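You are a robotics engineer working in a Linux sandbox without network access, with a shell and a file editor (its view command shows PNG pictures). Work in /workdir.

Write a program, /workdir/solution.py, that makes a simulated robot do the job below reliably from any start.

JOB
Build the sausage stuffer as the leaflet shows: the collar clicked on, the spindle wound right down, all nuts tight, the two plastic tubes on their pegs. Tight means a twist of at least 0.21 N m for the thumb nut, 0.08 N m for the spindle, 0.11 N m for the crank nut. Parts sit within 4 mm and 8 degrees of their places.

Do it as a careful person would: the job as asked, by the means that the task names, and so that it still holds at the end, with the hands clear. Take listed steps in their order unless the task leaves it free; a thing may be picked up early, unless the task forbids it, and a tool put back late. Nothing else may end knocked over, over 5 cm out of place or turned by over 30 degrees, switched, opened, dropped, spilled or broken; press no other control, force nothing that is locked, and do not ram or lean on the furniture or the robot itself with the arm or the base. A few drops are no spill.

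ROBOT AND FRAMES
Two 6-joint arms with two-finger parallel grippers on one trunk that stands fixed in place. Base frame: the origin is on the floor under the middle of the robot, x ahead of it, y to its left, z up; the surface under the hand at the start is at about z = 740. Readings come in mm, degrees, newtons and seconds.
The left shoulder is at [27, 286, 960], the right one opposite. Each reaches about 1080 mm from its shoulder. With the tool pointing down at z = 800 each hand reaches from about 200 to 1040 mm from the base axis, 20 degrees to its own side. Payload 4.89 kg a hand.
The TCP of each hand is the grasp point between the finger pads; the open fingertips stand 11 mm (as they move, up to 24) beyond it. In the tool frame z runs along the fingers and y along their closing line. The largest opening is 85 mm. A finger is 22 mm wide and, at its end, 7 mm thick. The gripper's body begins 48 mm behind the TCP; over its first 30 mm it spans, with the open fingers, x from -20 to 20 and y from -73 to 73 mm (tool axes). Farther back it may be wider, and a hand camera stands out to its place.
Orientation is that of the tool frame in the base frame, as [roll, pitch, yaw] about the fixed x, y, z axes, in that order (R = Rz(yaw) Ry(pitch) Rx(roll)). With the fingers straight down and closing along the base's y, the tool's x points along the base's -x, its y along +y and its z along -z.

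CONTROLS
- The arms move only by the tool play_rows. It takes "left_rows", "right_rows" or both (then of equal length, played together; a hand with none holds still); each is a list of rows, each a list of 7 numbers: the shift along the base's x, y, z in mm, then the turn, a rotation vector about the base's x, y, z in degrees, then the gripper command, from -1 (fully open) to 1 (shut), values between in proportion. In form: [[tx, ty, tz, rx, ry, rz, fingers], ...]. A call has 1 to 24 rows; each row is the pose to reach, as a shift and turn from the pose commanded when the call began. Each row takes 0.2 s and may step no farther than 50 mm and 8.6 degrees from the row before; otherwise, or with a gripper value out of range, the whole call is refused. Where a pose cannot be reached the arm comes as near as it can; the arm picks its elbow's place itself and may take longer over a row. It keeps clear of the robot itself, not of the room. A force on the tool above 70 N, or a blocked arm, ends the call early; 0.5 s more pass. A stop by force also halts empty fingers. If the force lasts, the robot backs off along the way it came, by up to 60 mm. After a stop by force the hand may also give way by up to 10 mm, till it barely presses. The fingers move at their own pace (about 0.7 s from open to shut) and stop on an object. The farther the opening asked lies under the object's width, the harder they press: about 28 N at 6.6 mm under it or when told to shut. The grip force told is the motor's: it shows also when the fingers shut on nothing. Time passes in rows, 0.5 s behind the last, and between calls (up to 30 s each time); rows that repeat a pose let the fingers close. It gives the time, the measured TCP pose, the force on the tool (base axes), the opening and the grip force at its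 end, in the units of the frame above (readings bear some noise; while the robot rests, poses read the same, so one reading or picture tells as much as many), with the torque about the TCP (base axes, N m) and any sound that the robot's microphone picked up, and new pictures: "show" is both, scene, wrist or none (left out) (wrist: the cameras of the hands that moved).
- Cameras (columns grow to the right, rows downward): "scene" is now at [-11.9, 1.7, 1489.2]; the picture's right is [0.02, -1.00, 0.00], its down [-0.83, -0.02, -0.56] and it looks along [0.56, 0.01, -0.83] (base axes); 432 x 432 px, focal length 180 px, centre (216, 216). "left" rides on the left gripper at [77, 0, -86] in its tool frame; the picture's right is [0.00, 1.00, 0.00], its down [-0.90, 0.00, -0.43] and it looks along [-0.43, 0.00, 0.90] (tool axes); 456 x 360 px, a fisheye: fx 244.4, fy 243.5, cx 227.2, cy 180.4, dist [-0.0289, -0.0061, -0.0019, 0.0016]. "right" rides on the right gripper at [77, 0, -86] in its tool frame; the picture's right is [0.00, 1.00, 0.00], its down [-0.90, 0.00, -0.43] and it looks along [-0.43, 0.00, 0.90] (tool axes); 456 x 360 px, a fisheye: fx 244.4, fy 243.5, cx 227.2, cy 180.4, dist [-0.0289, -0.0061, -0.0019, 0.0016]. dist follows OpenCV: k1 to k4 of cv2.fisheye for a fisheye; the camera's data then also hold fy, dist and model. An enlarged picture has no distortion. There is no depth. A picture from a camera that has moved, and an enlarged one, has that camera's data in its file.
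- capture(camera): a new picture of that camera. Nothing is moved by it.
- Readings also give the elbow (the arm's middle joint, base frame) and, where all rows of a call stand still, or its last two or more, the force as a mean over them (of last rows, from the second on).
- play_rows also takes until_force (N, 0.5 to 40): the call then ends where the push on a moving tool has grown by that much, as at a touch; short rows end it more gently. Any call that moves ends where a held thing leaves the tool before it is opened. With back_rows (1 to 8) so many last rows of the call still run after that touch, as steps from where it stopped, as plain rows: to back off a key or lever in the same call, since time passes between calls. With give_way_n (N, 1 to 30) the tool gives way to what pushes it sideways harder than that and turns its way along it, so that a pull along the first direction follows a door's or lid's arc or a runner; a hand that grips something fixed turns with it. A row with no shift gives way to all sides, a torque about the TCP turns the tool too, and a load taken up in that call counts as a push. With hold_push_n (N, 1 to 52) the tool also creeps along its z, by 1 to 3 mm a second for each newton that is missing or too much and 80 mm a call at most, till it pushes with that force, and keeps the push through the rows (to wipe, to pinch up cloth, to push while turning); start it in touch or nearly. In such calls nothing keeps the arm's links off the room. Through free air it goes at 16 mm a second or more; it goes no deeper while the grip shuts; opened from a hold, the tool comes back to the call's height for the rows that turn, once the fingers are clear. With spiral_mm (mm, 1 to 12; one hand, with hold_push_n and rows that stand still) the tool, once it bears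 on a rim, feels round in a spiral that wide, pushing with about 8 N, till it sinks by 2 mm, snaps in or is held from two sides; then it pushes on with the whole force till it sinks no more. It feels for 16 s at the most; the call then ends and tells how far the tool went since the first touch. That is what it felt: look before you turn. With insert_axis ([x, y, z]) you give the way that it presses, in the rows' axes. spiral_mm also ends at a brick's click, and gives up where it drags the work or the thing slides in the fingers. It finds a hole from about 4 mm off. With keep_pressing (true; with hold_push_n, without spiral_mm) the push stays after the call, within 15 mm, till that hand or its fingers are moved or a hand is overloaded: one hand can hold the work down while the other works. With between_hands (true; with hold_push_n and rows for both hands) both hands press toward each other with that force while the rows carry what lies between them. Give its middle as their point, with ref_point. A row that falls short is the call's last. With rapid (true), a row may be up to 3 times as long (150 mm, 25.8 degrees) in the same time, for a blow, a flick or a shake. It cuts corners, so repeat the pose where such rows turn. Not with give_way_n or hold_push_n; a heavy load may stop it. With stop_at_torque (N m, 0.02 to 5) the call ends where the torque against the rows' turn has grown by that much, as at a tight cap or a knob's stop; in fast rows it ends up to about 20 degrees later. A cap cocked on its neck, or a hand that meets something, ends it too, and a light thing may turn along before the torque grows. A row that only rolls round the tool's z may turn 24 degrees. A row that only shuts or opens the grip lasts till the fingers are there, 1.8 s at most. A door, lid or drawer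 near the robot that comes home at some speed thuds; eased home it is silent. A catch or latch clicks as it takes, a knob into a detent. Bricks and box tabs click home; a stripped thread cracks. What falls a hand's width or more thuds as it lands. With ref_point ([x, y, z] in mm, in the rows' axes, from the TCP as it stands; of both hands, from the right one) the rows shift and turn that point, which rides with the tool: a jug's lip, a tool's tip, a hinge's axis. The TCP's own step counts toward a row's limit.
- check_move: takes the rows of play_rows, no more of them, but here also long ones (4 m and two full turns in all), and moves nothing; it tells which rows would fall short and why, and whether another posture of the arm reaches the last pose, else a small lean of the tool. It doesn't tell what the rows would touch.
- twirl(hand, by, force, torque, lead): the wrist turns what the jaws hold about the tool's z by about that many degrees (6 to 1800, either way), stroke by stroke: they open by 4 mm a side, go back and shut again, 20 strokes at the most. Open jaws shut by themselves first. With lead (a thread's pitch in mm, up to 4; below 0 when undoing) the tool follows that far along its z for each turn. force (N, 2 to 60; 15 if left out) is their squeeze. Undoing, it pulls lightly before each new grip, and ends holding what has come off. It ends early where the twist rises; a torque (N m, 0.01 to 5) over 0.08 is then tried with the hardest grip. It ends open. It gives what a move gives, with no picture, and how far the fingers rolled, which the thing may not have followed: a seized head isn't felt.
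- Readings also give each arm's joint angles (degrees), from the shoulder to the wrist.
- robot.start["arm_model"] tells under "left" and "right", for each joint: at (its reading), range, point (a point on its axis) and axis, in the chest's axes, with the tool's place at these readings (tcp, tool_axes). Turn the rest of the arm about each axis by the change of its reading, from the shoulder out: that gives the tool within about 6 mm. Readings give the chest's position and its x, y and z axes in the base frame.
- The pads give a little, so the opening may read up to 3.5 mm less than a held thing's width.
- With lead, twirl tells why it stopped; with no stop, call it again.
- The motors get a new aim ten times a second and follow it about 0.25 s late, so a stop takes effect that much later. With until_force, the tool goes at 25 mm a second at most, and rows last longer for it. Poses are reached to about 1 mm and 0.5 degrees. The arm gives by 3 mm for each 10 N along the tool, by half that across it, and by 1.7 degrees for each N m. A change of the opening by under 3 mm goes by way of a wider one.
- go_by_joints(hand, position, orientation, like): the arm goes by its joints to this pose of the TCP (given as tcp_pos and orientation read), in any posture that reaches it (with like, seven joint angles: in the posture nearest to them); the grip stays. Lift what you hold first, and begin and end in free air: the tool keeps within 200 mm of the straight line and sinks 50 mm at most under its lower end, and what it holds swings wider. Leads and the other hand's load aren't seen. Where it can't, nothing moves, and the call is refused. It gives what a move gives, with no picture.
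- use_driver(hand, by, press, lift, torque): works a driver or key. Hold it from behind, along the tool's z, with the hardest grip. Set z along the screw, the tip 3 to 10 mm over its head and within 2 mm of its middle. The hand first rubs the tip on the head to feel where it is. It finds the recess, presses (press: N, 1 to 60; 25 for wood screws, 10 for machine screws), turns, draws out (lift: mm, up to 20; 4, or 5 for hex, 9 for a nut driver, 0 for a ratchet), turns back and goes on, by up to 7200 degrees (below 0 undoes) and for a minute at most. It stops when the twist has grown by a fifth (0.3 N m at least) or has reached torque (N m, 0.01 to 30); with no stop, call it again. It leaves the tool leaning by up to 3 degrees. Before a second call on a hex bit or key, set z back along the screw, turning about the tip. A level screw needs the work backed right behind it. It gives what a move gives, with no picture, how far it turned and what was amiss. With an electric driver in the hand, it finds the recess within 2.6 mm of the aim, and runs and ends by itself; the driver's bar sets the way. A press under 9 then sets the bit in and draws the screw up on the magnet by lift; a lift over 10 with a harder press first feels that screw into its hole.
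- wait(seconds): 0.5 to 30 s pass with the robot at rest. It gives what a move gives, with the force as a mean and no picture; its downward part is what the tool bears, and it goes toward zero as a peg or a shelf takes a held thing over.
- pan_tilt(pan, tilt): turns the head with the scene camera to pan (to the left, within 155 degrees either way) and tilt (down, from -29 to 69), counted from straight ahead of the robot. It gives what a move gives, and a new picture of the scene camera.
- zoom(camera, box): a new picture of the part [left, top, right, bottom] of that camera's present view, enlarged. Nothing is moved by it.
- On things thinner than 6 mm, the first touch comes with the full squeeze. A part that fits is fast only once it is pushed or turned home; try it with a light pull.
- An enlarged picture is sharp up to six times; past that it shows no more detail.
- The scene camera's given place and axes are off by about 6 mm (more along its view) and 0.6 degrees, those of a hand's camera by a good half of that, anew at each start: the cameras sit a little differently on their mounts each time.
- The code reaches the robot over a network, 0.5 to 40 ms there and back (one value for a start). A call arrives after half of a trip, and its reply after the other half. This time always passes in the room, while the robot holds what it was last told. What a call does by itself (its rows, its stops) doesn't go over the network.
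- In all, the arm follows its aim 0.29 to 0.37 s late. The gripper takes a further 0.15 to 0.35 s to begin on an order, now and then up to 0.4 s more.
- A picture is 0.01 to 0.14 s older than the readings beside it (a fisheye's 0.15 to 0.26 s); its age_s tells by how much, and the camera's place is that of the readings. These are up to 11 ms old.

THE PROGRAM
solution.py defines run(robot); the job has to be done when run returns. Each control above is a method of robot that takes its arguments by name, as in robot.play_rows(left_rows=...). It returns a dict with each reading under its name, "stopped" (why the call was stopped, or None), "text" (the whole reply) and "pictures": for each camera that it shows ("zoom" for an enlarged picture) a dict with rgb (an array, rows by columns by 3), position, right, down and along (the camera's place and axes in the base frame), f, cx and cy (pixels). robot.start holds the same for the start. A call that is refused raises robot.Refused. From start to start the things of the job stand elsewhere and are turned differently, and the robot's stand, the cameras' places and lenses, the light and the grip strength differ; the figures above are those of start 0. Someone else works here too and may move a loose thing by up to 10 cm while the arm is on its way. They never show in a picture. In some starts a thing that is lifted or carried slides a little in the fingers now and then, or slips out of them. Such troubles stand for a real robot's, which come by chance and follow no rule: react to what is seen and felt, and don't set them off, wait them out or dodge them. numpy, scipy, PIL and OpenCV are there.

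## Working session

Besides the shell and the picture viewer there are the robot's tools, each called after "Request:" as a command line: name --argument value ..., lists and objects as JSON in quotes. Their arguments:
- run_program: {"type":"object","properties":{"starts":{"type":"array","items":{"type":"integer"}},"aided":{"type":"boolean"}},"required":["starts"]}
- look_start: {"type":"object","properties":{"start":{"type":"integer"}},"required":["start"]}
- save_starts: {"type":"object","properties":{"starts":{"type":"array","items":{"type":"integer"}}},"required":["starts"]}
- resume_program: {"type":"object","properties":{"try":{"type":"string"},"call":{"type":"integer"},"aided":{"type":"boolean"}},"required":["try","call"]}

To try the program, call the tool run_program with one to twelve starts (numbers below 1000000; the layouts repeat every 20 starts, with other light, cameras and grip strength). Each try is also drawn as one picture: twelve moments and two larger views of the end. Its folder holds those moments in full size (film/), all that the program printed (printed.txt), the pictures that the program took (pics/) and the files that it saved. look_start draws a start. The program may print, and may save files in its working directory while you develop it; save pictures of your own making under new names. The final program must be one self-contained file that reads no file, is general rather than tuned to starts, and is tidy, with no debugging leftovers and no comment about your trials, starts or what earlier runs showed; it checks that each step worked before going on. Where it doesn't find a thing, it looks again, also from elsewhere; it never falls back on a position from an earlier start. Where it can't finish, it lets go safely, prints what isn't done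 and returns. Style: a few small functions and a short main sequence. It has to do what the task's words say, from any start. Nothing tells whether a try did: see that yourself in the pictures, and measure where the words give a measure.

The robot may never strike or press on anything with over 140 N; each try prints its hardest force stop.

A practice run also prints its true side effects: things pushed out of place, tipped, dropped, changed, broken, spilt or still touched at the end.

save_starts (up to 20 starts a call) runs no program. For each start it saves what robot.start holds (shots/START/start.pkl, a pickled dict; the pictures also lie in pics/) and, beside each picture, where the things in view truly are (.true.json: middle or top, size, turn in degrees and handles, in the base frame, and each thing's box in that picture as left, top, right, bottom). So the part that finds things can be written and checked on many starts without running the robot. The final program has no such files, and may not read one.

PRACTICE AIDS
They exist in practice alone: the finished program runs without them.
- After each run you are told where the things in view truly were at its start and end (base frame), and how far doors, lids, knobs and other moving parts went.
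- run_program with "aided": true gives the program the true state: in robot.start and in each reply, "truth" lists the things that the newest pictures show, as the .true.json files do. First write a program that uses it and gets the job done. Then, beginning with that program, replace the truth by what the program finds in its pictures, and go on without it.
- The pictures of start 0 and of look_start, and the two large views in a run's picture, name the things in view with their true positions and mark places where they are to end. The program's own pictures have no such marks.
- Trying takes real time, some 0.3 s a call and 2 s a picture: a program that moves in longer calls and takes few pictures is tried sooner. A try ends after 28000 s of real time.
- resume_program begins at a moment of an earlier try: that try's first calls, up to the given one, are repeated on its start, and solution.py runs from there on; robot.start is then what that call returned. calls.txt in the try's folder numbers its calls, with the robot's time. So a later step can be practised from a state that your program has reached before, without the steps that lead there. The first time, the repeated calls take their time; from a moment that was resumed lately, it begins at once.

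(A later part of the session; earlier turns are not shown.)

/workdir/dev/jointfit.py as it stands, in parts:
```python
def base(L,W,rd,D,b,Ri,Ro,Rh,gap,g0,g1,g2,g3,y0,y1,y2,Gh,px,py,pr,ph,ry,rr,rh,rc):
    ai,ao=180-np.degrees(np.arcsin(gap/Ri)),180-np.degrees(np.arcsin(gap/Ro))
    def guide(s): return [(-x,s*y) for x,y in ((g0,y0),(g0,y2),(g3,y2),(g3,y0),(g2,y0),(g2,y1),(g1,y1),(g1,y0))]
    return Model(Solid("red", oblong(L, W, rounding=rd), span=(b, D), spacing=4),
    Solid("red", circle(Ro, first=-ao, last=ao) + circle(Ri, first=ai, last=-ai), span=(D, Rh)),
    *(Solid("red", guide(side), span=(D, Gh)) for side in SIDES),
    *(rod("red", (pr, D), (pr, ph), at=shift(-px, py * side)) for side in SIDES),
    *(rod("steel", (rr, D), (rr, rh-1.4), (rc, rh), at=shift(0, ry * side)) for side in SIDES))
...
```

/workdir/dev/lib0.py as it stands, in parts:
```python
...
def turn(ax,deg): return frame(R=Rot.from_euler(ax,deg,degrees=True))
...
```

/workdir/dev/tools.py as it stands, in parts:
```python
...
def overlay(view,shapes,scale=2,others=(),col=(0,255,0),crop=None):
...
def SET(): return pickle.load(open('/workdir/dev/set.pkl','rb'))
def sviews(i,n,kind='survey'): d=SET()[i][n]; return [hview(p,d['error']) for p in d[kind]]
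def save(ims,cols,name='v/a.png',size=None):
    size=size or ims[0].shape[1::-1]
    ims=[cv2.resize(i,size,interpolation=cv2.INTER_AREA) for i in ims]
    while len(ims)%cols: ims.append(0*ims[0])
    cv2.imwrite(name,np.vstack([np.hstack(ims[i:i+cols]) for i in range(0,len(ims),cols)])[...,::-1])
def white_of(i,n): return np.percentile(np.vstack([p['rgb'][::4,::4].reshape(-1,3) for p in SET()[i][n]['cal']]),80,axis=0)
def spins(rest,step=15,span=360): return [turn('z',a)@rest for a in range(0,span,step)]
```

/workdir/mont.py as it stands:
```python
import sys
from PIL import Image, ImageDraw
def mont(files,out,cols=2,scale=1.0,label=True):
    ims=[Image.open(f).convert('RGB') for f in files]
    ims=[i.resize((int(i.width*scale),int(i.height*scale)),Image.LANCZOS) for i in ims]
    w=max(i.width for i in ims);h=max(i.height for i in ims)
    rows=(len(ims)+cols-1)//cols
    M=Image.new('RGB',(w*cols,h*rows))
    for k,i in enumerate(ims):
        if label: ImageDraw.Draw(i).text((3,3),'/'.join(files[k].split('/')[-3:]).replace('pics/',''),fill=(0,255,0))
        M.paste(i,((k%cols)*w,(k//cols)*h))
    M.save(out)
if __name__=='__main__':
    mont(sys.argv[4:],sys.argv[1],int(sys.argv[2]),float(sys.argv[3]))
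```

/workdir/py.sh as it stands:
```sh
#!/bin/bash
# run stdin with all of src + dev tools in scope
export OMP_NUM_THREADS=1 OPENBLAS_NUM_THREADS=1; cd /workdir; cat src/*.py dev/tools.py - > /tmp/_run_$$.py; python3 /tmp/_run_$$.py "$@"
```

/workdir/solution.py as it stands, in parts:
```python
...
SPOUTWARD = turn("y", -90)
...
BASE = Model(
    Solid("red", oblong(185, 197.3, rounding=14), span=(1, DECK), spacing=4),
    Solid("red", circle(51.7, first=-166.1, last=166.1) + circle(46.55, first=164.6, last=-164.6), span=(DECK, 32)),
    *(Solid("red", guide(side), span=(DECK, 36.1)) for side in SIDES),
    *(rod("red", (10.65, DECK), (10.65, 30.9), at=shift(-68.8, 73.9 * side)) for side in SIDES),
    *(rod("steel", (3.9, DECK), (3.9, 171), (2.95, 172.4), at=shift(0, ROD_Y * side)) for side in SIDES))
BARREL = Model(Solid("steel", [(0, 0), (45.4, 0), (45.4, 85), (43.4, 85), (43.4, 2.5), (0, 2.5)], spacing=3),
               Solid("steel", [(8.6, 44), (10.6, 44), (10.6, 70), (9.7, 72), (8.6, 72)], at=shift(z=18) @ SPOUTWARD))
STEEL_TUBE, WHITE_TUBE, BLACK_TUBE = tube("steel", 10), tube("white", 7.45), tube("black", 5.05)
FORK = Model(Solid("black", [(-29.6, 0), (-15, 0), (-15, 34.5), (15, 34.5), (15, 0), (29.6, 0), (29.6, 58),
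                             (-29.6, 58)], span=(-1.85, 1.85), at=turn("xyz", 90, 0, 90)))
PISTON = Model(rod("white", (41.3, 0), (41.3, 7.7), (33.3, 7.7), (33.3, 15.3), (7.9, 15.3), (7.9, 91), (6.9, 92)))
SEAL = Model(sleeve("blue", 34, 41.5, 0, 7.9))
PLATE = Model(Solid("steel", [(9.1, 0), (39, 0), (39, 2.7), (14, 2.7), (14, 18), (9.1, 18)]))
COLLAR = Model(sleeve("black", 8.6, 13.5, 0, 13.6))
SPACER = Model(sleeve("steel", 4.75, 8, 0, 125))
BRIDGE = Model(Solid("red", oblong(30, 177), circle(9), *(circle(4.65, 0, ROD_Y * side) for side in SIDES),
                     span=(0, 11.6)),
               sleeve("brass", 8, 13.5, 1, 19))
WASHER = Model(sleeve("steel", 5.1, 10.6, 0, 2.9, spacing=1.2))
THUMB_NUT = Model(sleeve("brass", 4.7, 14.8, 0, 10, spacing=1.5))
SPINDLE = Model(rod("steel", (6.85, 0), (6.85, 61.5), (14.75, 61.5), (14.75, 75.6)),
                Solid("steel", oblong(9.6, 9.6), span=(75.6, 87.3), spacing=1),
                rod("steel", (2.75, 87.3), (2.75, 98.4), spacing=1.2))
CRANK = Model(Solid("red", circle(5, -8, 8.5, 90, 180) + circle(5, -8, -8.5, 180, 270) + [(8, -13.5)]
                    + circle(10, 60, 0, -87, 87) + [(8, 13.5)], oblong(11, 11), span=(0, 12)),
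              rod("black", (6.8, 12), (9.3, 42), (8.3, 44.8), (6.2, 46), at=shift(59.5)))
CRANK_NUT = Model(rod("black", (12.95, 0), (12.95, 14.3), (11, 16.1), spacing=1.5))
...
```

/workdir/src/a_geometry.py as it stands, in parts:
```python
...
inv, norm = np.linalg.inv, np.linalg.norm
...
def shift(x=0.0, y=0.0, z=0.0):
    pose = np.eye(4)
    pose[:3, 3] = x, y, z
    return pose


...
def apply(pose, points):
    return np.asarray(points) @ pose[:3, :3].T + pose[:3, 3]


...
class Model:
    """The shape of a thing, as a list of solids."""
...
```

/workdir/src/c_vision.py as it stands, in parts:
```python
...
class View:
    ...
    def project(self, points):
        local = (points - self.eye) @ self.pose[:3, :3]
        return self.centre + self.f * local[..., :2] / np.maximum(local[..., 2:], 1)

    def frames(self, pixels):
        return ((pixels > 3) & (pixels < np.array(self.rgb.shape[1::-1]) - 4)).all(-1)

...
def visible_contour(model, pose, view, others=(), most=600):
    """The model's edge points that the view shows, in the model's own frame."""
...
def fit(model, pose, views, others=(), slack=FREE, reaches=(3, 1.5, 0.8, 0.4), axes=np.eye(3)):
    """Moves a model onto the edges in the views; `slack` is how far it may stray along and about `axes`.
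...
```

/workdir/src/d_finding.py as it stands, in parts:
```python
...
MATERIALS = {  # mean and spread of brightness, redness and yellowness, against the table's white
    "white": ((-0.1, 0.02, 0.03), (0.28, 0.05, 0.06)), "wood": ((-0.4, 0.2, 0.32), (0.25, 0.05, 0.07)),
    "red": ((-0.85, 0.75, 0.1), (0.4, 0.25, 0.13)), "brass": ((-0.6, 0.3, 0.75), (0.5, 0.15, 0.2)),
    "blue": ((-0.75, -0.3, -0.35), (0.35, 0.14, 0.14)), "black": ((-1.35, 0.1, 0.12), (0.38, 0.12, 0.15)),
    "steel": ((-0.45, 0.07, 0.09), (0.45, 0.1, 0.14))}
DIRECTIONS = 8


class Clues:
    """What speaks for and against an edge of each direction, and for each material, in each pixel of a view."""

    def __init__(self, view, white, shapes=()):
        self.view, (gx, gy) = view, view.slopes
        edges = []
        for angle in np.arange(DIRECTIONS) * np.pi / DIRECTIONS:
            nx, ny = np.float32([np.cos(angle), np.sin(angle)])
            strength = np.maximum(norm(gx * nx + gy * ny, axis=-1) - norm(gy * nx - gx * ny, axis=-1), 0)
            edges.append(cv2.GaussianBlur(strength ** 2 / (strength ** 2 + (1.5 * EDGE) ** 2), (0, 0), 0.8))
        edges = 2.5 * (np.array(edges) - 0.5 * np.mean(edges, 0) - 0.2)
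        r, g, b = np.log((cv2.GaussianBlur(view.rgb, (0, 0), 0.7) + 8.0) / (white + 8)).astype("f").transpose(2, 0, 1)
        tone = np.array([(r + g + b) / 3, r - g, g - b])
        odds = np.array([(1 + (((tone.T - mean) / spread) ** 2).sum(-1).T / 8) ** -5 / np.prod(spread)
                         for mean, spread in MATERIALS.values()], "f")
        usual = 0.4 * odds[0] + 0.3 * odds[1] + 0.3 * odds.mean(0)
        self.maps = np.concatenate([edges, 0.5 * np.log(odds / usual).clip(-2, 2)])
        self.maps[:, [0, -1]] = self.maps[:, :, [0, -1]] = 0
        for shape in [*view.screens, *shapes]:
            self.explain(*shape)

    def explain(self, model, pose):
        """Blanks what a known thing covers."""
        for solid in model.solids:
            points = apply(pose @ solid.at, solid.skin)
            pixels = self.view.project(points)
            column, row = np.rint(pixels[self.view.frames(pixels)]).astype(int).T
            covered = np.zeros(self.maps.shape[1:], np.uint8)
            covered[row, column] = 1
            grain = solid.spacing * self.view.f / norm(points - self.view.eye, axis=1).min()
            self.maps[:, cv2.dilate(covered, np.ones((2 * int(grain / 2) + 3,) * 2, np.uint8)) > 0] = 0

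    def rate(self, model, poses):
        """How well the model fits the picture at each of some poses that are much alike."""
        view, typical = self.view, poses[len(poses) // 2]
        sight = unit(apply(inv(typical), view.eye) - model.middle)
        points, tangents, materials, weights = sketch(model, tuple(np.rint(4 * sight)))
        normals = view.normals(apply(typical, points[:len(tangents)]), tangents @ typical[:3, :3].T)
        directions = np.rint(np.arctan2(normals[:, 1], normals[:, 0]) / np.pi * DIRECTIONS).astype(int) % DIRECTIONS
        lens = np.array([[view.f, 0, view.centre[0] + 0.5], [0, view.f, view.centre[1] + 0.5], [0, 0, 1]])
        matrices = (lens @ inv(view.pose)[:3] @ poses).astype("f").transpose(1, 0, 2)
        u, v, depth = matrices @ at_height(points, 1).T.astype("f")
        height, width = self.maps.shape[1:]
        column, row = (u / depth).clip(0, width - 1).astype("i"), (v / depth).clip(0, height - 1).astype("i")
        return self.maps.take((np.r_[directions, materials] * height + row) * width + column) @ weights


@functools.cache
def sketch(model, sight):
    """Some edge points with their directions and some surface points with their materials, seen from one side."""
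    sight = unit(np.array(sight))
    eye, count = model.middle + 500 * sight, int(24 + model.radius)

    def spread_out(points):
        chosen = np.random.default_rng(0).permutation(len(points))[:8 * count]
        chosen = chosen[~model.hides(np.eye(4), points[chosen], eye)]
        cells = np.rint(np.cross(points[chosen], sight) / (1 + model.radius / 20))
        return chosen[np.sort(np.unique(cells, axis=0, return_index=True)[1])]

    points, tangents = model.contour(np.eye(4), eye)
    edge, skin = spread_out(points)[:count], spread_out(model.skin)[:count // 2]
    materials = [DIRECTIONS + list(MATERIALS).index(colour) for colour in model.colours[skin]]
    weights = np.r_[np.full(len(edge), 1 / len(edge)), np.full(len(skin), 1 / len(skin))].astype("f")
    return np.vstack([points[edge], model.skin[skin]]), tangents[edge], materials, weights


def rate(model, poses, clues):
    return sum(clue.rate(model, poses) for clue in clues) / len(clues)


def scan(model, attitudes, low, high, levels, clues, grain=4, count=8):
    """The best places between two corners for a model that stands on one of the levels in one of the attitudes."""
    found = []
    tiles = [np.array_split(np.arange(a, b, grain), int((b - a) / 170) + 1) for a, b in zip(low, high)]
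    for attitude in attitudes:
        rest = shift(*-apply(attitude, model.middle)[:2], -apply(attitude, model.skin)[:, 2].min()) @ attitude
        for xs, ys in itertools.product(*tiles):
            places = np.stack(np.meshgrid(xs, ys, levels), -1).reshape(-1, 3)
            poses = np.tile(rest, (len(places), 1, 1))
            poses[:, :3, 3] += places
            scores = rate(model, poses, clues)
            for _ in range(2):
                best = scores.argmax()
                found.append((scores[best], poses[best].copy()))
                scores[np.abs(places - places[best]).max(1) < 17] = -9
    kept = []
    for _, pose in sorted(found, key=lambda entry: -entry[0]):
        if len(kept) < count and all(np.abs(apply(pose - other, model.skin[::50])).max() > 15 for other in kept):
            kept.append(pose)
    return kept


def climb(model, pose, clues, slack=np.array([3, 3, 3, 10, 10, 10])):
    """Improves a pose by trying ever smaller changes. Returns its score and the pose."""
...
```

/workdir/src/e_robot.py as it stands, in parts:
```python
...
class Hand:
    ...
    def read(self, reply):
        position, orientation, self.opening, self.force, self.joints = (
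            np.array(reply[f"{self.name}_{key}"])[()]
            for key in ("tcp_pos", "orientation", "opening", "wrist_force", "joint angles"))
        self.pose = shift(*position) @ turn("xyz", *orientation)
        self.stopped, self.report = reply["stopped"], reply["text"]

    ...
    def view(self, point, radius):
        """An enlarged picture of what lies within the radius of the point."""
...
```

```bash
cd /workdir && cat > dev/t_parts.py <<'EOF'
I=np.eye(4)
def lying(a): return turn('y',a)
SPEC={'left':[('stuffer barrel',BARREL,[spins(I)]),('piston',PISTON,[[I]]),('piston seal',SEAL,[[I]]),('seal plate',PLATE,[[I]]),('steel tube',STEEL_TUBE,[spins(lying(90))]),('locking fork',FORK,[spins(I,15,180)]),('stem collar',COLLAR,[[I]])],
'right':[('stuffer bridge',BRIDGE,[spins(I,6,180)]),('crank',CRANK,[spins(I),spins(turn('x',90))+spins(turn('x',-90))]),('spacer',SPACER,[[I]]),('spacer',SPACER,[[I]]),('black tube',BLACK_TUBE,[[I],spins(lying(99))]),('white tube',WHITE_TUBE,[[I],spins(lying(97))]),('spindle',SPINDLE,[[I]]),('thumb',THUMB_NUT,[[I]]),('thumb',THUMB_NUT,[[I]]),('cranknut',CRANK_NUT,[[I]]),('washer',WASHER,[[I]]),('washer',WASHER,[[I]])]}
LEAF=pickle.load(open('dev/leaf.pkl','rb')); F=pickle.load(open('dev/frames.pkl','rb'))
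OUT={}
for i in map(int,sys.argv[1:]):
  d=SET()[i]; t0=time.time(); line=[]
  for n,B,off in (('left',LEFT_BOARD,shift(-112.7,-74.4,-8)),('right',RIGHT_BOARD,shift(-125.3,-76.7,-8))):
    vs=sviews(i,n); base=d[n]['base']; bp=F[i][n=='right']@off; z=base[2,3]
    leaf=fit(LEAFLET,LEAF[i],sviews(i,n,'cal'),[(BASE,base)],slack=np.array([30,30,.01,.01,.01,30]),reaches=(15,8,5,3))[0]
    known=[(BASE,base),(LEAFLET,leaf),(B,bp)]
    cl=[Clues(v,white_of(i,n),[(Model(*BASE.solids[1:]),base),(LEAFLET,leaf),(Model(*B.solids[1:]),bp)]) for v in vs]
    lo,hi=bp[:2,3]-[240,330],bp[:2,3]+[320,330]
    for name,m,rests in SPEC[n]:
        res=[]
        for k,att in enumerate(rests):
            res+=[(*climb(m,p,cl),k) for p in scan(m,att,lo,hi,z+np.array([0,8,16]),cl,count=6)]
        res.sort(key=lambda r:-r[0]); s,p,k=res[0]
        mid=lambda q:apply(q,m.middle)
        s2=[r[0] for r in res if norm(mid(r[1])-mid(p))>20 or r[2]!=k]; s2=s2[0] if s2 else -9
        p,sup=fit(m,p,vs,known,reaches=(2,1.2,.8))
        T=[norm(np.array(t['centre'])+[0,0,z-740]-mid(p)) for t in d['truth'] if t['name']==name]
        e=min(T) if T else -1
        line.append(f"{name.split()[-1][:4] if 'tube' not in name else name[:4]}{'*'*k} {s:.2f}/{s2:.2f}"+(f' ERR{e:.0f}' if e>4 else ''))
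        known.append((m,p))
        for c in cl: c.explain(m,p)
    OUT[i,n]=known[1:]
    OUT[i,n]=[p for _,p in known[1:]]
  print(i,'|'.join(line),'%.0fs'%(time.time()-t0),flush=True)
pickle.dump(OUT,open(f'dev/found{sys.argv[1]}.pkl','wb'))
EOF
(./py.sh 0 1 2 3 4 5 6 7 8 9 < dev/t_parts.py > /tmp/o1 2>&1 & ./py.sh 10 11 12 13 14 15 16 17 18 19 < dev/t_parts.py > /tmp/o2 2>&1; wait); cat /tmp/o1 /tmp/o2
```

```text
Still running in the background as job /tmp/bash_jobs.1000/3d6524944af5 (pid 1165).
```

```bash
cat /tmp/o1 /tmp/o2; top -bn1 | head -12
```

```text
0 barr 0.95/0.92 ERR26|pist 1.43/0.66|seal 2.06/0.14|plat 0.68/0.65|stee 0.86/0.84 ERR154|fork 0.94/0.81|coll 1.69/0.82|brid 1.95/1.21|cran 1.65/1.05|spac 0.63/0.62 ERR419|spac 0.50/0.48 ERR413|blac 1.30/0.78|whit* 1.11/0.65|spin 0.65/0.57|thum 2.24/1.84|thum 1.84/0.42|cran 2.00/0.50|wash 0.70/0.67 ERR200|wash 0.67/0.67 ERR205 111s
1 barr 1.00/0.96|pist 1.39/0.59|seal 2.06/0.22|plat 0.74/0.55|stee 0.82/0.78 ERR150|fork 0.82/0.77|coll 1.48/0.71|brid 1.88/1.26|cran 1.78/1.26|spac 0.74/0.67 ERR383|spac 0.83/0.63 ERR352|blac 1.75/1.07|whit 0.75/0.62 ERR309|spin 0.78/0.70|thum 1.93/1.89|thum 1.89/0.29|cran 0.42/0.39|wash 0.78/0.63 ERR195|wash 0.81/0.66 ERR197 99s
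2 barr 0.99/0.94|pist 1.39/0.55|seal 2.16/0.23|plat 0.71/0.62|stee 0.89/0.83 ERR130|fork 0.76/0.66|coll 1.51/0.73|brid 1.89/1.27|cran 1.92/1.30|spac 0.82/0.70 ERR369|spac 0.70/0.60 ERR407|blac 1.62/0.73|whit 0.73/0.58|spin 0.78/0.61|thum 2.20/1.84|thum 1.84/0.31|cran 2.06/0.67|wash 0.77/0.73 ERR202|wash 0.73/0.69 ERR211 81s
3 barr 1.19/1.16 ERR24|pist 1.44/0.76|seal 1.72/0.14|plat 0.75/0.66|stee 0.96/0.83 ERR136|fork 1.03/1.00|coll 1.89/0.73|brid 1.93/1.30|cran 1.89/1.13|spac 0.47/0.45 ERR393|spac 0.45/0.44 ERR356|blac 1.68/0.82|whit* 0.71/0.66 ERR68|spin 0.59/0.46|thum 1.83/1.77|thum 1.77/0.47|cran 1.96/0.36|wash 0.70/0.56 ERR259|wash 0.56/0.56 ERR251 98s
4 barr 0.75/0.72|pist 1.42/0.67|seal 1.98/0.22|plat 0.69/0.54|stee 0.88/0.77 ERR168|fork 0.82/0.76 ERR254|coll 0.99/0.58|brid 2.02/1.25|cran 1.81/1.04|spac 0.79/0.53 ERR376|spac 0.63/0.51 ERR351|blac 1.50/0.72|whit 0.80/0.62|spin 0.70/0.53|thum 1.90/1.69|thum 1.69/0.22|cran 1.96/0.51|wash 0.66/0.57 ERR198|wash 0.57/0.56 ERR198 105s
10 barr 0.88/0.83|pist 1.43/0.82|seal 2.26/0.15|plat 0.64/0.62 ERR303|stee 0.68/0.67 ERR232|fork 0.82/0.80 ERR251|coll 1.30/0.57|brid 1.86/1.23|cran 1.83/1.10|spac 0.72/0.62 ERR362|spac 0.63/0.62 ERR393|blac* 1.69/0.98|whit 0.72/0.68|spin 0.63/0.58|thum 2.24/2.11|thum 2.11/0.38|cran 2.05/0.59|wash 0.78/0.72 ERR197|wash 0.72/0.54 ERR214 111s
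11 barr 0.86/0.83|pist 1.42/0.82|seal 2.09/0.14|plat 0.53/0.51 ERR342|stee 0.70/0.68 ERR155|fork 0.94/0.88 ERR232|coll 1.59/0.65|brid 1.79/1.18|cran 1.95/1.13|spac 0.70/0.65 ERR355|spac 0.63/0.59 ERR346|blac* 1.66/0.87|whit 0.84/0.63|spin 0.61/0.58|thum 1.89/1.26|thum 1.26/0.26|cran 2.10/0.60|wash 0.86/0.72 ERR260|wash 0.72/0.67 ERR201 100s
12 barr 0.96/0.89 ERR26|pist 1.47/0.67|seal 2.00/0.21|plat 0.74/0.63 ERR457|stee 0.87/0.86 ERR144|fork 1.06/0.88 ERR250|coll 1.56/0.60|brid 1.85/1.19|cran 1.83/1.06|spac 0.62/0.62 ERR382|spac 0.62/0.61 ERR393|blac 1.48/0.83|whit* 1.24/0.78|spin 0.54/0.54|thum 2.19/2.18|thum 2.18/0.33|cran 2.04/0.68|wash 1.70/0.82 ERR456|wash 0.82/0.61 ERR199 79s
13 barr 1.03/0.99|pist 1.38/0.81|seal 2.05/0.11|plat 0.55/0.55|stee 0.82/0.74 ERR136|fork 0.89/0.86 ERR250|coll 1.54/0.67 ERR4|brid 1.88/1.27|cran 1.76/1.23|spac 0.80/0.65 ERR379|spac 0.62/0.50 ERR415|blac* 1.81/1.31|whit* 0.67/0.66 ERR281|spin 0.76/0.51|thum 2.18/1.94|thum 1.94/0.35|cran 2.09/0.52|wash 0.81/0.77 ERR197|wash 0.59/0.52 ERR193 97s
14 barr 0.79/0.75 ERR19|pist 1.40/0.87|seal 2.27/0.15|plat 0.89/0.59|stee 0.76/0.75 ERR160|fork 0.90/0.83|coll 1.55/0.56|brid 1.92/1.24|cran* 2.09/1.38|spac 0.71/0.64 ERR336|spac 0.63/0.60 ERR378|blac 1.64/0.94|whit 0.90/0.75|spin 0.60/0.59|thum 2.20/1.94|thum 1.94/0.30|cran 2.04/0.68|wash 0.85/0.71 ERR203|wash 0.71/0.66 ERR248 106s
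top - 17:07:45 up 22 min,  0 users,  load average: 2.04, 1.84, 1.13
Tasks: 78 total, 3 running, 75 sleep, 0 d-sleep, 0 stopped, 0 zombie
%Cpu(s): 95.6 us,  2.2 sy,  0.0 ni,  0.0 id,  0.0 wa,  0.0 hi,  0.0 si,  2.2 st 
MiB Mem :   3987.3 total,   2789.9 free,   1211.7 used,    203.6 buff/cache     
MiB Swap:      0.0 total,      0.0 free,      0.0 used.   2775.5 avail Mem 

  PID USER      PR  NI    VIRT    RES    SHR S  %CPU  %MEM     TIME+ COMMAND
 1173 agent     20   0  839576 464372  49488 R  96.4  11.4   9:36.58 python3.13
 1174 agent     20   0  900468 525300  49680 R  91.6  12.9   9:36.73 python3.13
    1 root      10 -10   65340  12936   9972 S   4.8   0.3   0:05.44 process_a+
    2 root      20   0       0      0      0 S   0.0   0.0   0:00.00 kthreadd
    3 root      20   0       0      0      0 S   0.0   0.0   0:00.00 pool_work+
```

```bash
cd /workdir && pkill -f _run_; cat > /tmp/x.py <<'EOF'
F=pickle.load(open('dev/frames.pkl','rb')); ims=[]
for i,n,k in ((12,'left',1),(12,'right',1),(3,'right',1)):
    v=sviews(i,n)[k]; c=Clues(v,white_of(i,n))
    def g(m): return cv2.applyColorMap(((m+1)*100).clip(0,255).astype(np.uint8),cv2.COLORMAP_TURBO)[...,::-1]
    ims+=[v.rgb,g(c.maps[:8].max(0)),g(c.maps[14]),g(c.maps[8])]
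save(ims,4,size=(440,440))
EOF
./py.sh < /tmp/x.py
```

```text
(no output)
```

View /workdir/v/a.png

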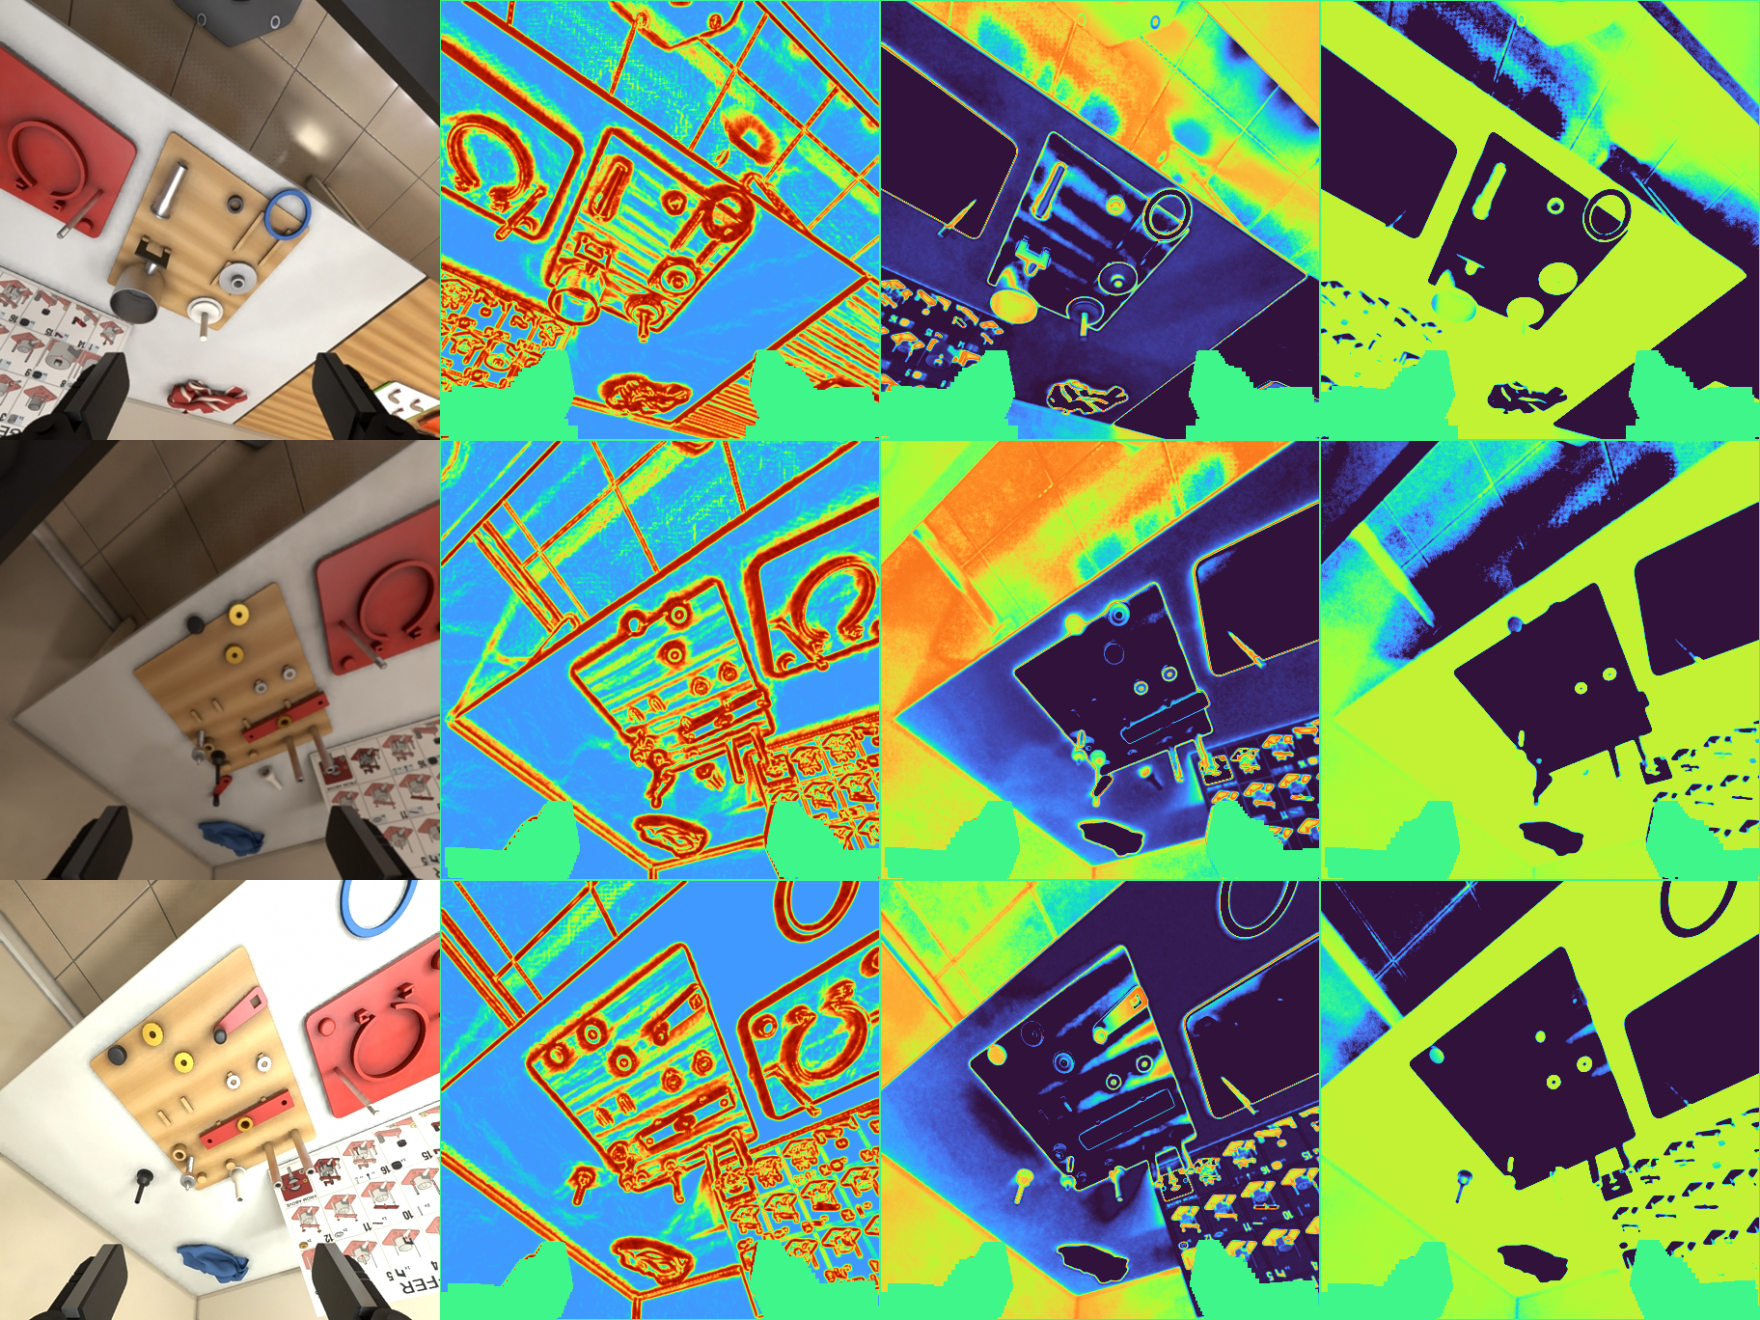

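```bash
cd /workdir && python3 - <<'EOF'
s=open('src/d_finding.py').read()
a=s.index('    def __init__(self, view, white'); b=s.index('    def explain')
s=s[:a]+'''    def __init__(self, view, white, shapes=()):
        self.view = view
        self.maps = np.concatenate([edge_clues(view), colour_clues(view.rgb, white)]).astype("f")
        self.maps[:, [0, -1]] = self.maps[:, :, [0, -1]] = 0
        for shape in [*view.screens, *shapes]:
            self.explain(*shape)

'''+s[b:]
s=s.replace('''DIRECTIONS = 8

''','''DIRECTIONS = 8


def edge_clues(view):
    """For each direction, how much each pixel looks like a sharp edge that runs that way."""
    (gx, gy), edges = view.slopes, []
    for way in np.arange(DIRECTIONS) * np.pi / DIRECTIONS:
        nx, ny = np.float32([np.cos(way), np.sin(way)])
        across, along = (np.sqrt(cv2.transform(slope * slope, np.ones((1, 3))))
                         for slope in (gx * nx + gy * ny, gy * nx - gx * ny))
        strength = np.maximum(across - along, 0)
        sharp = np.maximum(strength - 0.9 * cv2.GaussianBlur(strength, (0, 0), 2), 0) ** 2
        edges.append(cv2.GaussianBlur(sharp / (sharp + SHARP ** 2), (0, 0), 0.9))
    return 4 * (np.array(edges) - 0.5 * np.mean(edges, 0) - 0.12)


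def colour_clues(rgb, white):
    """For each material, how much more each pixel looks like it than like its surroundings."""
    def tones(picture):
        r, g, b = np.log((picture + np.float32(8)) / np.float32(white + 8)).transpose(2, 0, 1)
        return (r + g + b) / 3, r - g, g - b

    def likeness(mean, spread):
        return (1 + sum(((t - m) / s) ** 2 for t, m, s in zip(tone, mean, spread)) / 8) ** -5 / np.prod(spread)

    tone = tones(cv2.GaussianBlur(rgb, (0, 0), 0.7))
    around = cv2.resize(cv2.medianBlur(cv2.resize(rgb, None, fx=0.2, fy=0.2), 21), rgb.shape[1::-1])
    odds = {name: likeness(*material) for name, material in MATERIALS.items()}
    odds["steel"] = 0.7 * odds["steel"] + 0.25 * odds["white"] + 0.05 * odds["wood"]
    usual = (0.6 * likeness(tones(around), (0.25, 0.05, 0.06)) + 0.06 * (odds["white"] + odds["wood"])
             + 0.04 * sum(odds.values()))
    return 0.5 * np.log(np.array(list(odds.values())) / usual).clip(-2, 2)


SHARP = 0.007

''')
s=s.replace("def rate(self, model, poses):","def rate(self, model, poses, count):").replace("sketch(model, tuple(np.rint(4 * sight)))","sketch(model, tuple(np.rint(4 * sight)), count)")
s=s.replace("def sketch(model, sight):","def sketch(model, sight, count):").replace("eye, count = model.middle + 500 * sight, int(24 + model.radius)","eye = model.middle + 500 * sight")
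s=s.replace('''def rate(model, poses, clues):
    return sum(clue.rate(model, poses) for clue in clues) / len(clues)''','''def rate(model, poses, clues, count=120):
    return sum(clue.rate(model, poses, count) for clue in clues) / len(clues)''')
s=s.replace('''            scores = rate(model, poses, clues)
            for _ in range(2):''','''            likely = np.sort(np.argsort(rate(model, poses, clues, 14))[-len(poses) // 25:])
            poses, places = poses[likely], places[likely]
            scores = rate(model, poses, clues)
            for _ in range(2):''')
s=s.replace("[:8 * count]","[:600]")
open('src/d_finding.py','w').write(s)
s=open('dev/t_parts.py').read()
s=s.replace(",(Model(*B.solids[1:]),bp)]) for","]) for")
s=s.replace('''        for k,att in enumerate(rests):
''','''        if name in HOME:
            hp=HOME[name][sum(q is m for q,_ in known)]
            res=[(*climb(m,bp@hp,cl,np.array([1,1,1,2,2,2])),0)]; rests=[]
        for k,att in enumerate(rests):
            if res and max(r[0] for r in res)>1.5: break
''').replace("OUT={}","""OUT={}
HOME={'piston':[shift(112.7,74.4,8)],'locking fork':[shift(21,-85.7,8)],'steel tube':[shift(-47.5,-106,26)@SPOUTWARD],'spacer':[shift(125.3,104.2,8),shift(125.3,49.2,8)],'washer':[shift(-19.5,104.2,16),shift(-19.5,49.2,16)]}""").replace("count=6)]","count=6,grain=5 if len(att)>1 else 3)]")
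open('dev/t_parts.py','w').write(s)
EOF
cat > dev/par.sh <<'EOF'
#!/bin/bash
# par.sh script "args1" "args2"
cd /workdir; (./py.sh $2 < $1 > /tmp/o1 2>&1 & ./py.sh $3 < $1 > /tmp/o2 2>&1; wait); cat /tmp/o1 /tmp/o2
EOF
chmod +x dev/par.sh; ./py.sh < /tmp/x.py; dev/par.sh dev/t_parts.py "0 1 3 8" "10 12 13 14"
```

```text
0 barr 1.44/1.41|pist 1.73/-9.00|seal 2.82/0.11|plat 2.22/0.41|stee 1.11/-9.00|fork 1.53/-9.00|coll 2.32/0.37|brid 2.54/1.10|cran 2.32/0.95|spac 0.50/-9.00|spac 0.55/-9.00|blac 1.65/0.74|whit* 1.38/1.29|spin 0.79/0.56|thum 2.76/2.30|thum 2.30/0.76|cran 2.48/0.74|wash 2.55/-9.00|wash 2.57/-9.00 30s
1 barr 1.70/1.63|pist 1.51/-9.00|seal 2.77/0.08|plat 2.29/0.66|stee 1.08/-9.00|fork 1.61/-9.00|coll 2.17/0.27|brid 2.57/1.13|cran 2.12/1.00|spac 0.68/-9.00|spac 0.41/-9.00|blac 2.27/0.80|whit 1.28/1.17|spin 1.15/0.63|thum 2.41/2.32|thum 2.32/0.76|cran 2.42/0.72|wash 2.59/-9.00|wash 2.56/-9.00 20s
3 barr 1.46/1.42|pist 1.80/-9.00|seal 2.06/0.10|plat 2.27/0.80|stee 0.87/-9.00|fork 1.60/-9.00|coll 2.46/0.29|brid 2.60/1.04|cran 2.26/0.98|spac 0.69/-9.00|spac 0.64/-9.00|blac 2.11/0.44|whit* 1.05/1.04 ERR71|spin 0.97/0.57|thum 2.17/2.16|thum 2.16/0.96|cran 2.44/0.64|wash 2.48/-9.00|wash 2.47/-9.00 24s
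8 barr 0.99/-9.00 ERR10|pist 1.55/-9.00|seal 2.71/0.12|plat 2.22/0.34|stee 1.11/-9.00|fork 1.76/-9.00|coll 2.38/0.27|brid 2.53/0.89|cran 2.25/0.95|spac 1.04/-9.00|spac 0.62/-9.00|blac 2.09/0.54|whit 1.45/1.23|spin 0.96/0.56|thum 2.71/2.44|thum 2.44/0.69|cran 2.33/0.83|wash 2.66/-9.00|wash 2.64/-9.00 23s
10 barr 1.35/1.28|pist 1.75/-9.00|seal 2.78/0.12|plat 2.24/0.81|stee 1.07/-9.00|fork 1.61/-9.00|coll 2.11/0.42|brid 2.56/1.12|cran 2.33/0.94|spac 0.80/-9.00|spac 0.64/-9.00|blac* 2.32/1.27|whit* 1.33/1.24 ERR254|spin 0.59/0.59|thum 2.68/2.66|thum 2.66/0.67|cran 2.49/0.99|wash 2.64/-9.00|wash 2.67/-9.00 32s
12 barr 1.58/1.57|pist 1.81/-9.00|seal 2.85/0.10|plat 2.05/0.42|stee 1.12/-9.00 ERR6|fork 1.31/-9.00|coll 2.22/0.51|brid 2.54/1.35|cran 2.30/0.92|spac 0.77/-9.00|spac 0.88/-9.00|blac 2.16/0.96|whit* 1.64/1.29|spin 1.05/0.91|thum 2.77/2.69|thum 2.69/0.62|cran 2.62/0.85|wash 2.59/-9.00|wash 2.58/-9.00 20s
13 barr 1.55/1.45|pist 1.85/-9.00|seal 2.82/0.11|plat 1.21/0.42|stee 1.14/-9.00|fork 1.74/-9.00|coll 2.31/0.66|brid 2.58/1.12|cran 2.14/0.99|spac 0.68/-9.00|spac 0.48/-9.00|blac 1.62/0.91 ERR41|whit 1.41/1.19|spin 1.46/0.45|thum 2.73/2.53|thum 2.53/0.61|cran 2.56/0.86|wash 2.66/-9.00|wash 2.58/-9.00 23s
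14 barr 1.30/1.26|pist 1.67/-9.00|seal 2.87/0.10|plat 2.08/0.47|stee 1.08/-9.00|fork 1.60/-9.00|coll 2.28/0.24|brid 2.37/1.02|cran 1.65/0.87|spac 0.63/-9.00|spac 0.75/-9.00|blac 2.14/0.53|whit 1.23/1.15|spin 0.62/0.44|thum 2.63/2.56|thum 2.51/0.90|cran 2.45/0.87|wash 2.37/-9.00|wash 2.59/-9.00 22s
```

```bash
cd /workdir && python3 - <<'EOF'
s=open('src/d_finding.py').read()
s=s.replace("points, tangents, materials, weights = sketch(","points, tangents, materials = sketch(")
s=s.replace('''        lens = np.array([[view.f''','''        shares = np.bincount(directions)[directions] ** -0.6
        weights = np.r_[shares / shares.sum(), np.full(len(materials), 1 / len(materials))].astype("f")
        lens = np.array([[view.f''')
s=s.replace('''    weights = np.r_[np.full(len(edge), 1 / len(edge)), np.full(len(skin), 1 / len(skin))].astype("f")
''','').replace("tangents[edge], materials, weights","tangents[edge], materials")
s=s.replace('''    def rate(self, model''','''    def explain_edges(self, model, pose):
        """Blanks the edges of a known thing on which others may stand."""
        points, tangents = visible_contour(model, pose, self.view, most=3000)
        points, tangents = apply(pose, points), tangents @ pose[:3, :3].T
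        ends = np.rint(np.stack([self.view.project(points + way * tangents) for way in (-2, 2)], 1)).astype("i")
        directions = self.directions(points, tangents)
        for way, edges in enumerate(self.maps[:DIRECTIONS]):
            near = list(ends[(directions - way + 1) % DIRECTIONS < 3])
            edges[(cv2.polylines(np.zeros(edges.shape, np.uint8), near, False, 1, 3) > 0) & (edges > 0)] = 0

    def directions(self, points, tangents):
        normals = self.view.normals(points, tangents)
        return np.rint(np.arctan2(normals[:, 1], normals[:, 0]) / np.pi * DIRECTIONS).astype(int) % DIRECTIONS

    def rate(self, model''')
s=s.replace('''        normals = view.normals(apply(typical, points[:len(tangents)]), tangents @ typical[:3, :3].T)
        directions = np.rint(np.arctan2(normals[:, 1], normals[:, 0]) / np.pi * DIRECTIONS).astype(int) % DIRECTIONS
''','''        directions = self.directions(apply(typical, points[:len(tangents)]), tangents @ typical[:3, :3].T)
''')
open('src/d_finding.py','w').write(s)
s=open('dev/t_parts.py').read()
s=s.replace("    lo,hi=","    for c in cl: c.explain_edges(B,bp); c.explain_edges(BASE,base)\n    lo,hi=")
s=s.replace(">1.5: break",">2.0: break")
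s=s.replace("        p,sup=fit(","        if name in('white tube','spindle'): IMS.extend([overlay(vs[1],[(m,r[1])],scale=2,crop=2.2) for r in [res[0]]+[r for r in res if norm(mid(r[1])-mid(p))>20 or r[2]!=k][:1]])\n        p,sup=fit(").replace("OUT={}","OUT={}; IMS=[]")
s+="save(IMS,4,f'v/p{sys.argv[1]}.png',size=(200,200))\n"
open('dev/t_parts.py','w').write(s)
EOF
dev/par.sh dev/t_parts.py "0 1 3 8" "10 12 13 14" | cut -d'|' -f1,9,12-14; python3 mont.py v/a.png 2 1 v/p0.png v/p10.png
```

```text
0 barr 1.45/1.40|cran 2.13/0.49|blac 1.64/1.05|whit* 1.30/1.09 ERR4|spin 0.82/0.56
1 barr 1.69/1.60|cran 2.10/-9.00|blac 2.20/0.48|whit 1.20/1.01|spin 1.14/0.58
3 barr 1.44/1.36|cran 2.20/-9.00|blac 2.09/0.39|whit 0.93/0.88 ERR43|spin 0.94/0.41
8 barr 0.97/0.84 ERR9|cran 2.13/0.40|blac 2.13/0.69|whit 1.21/1.08|spin 0.94/0.60
10 barr 1.32/1.27|cran 2.26/-9.00|blac* 2.23/1.33|whit 1.04/0.90|spin 0.57/0.55
12 barr 1.57/1.56|cran 2.11/-9.00|blac 1.94/1.04|whit* 1.59/1.09|spin 0.87/0.63
13 barr 1.52/1.43|cran 2.10/-9.00|blac* 2.34/1.67|whit 1.38/1.02|spin 1.41/0.48
14 barr 1.28/1.23|cran* 2.38/1.02|blac 2.01/0.68|whit 1.14/0.89|spin 0.65/0.35
```

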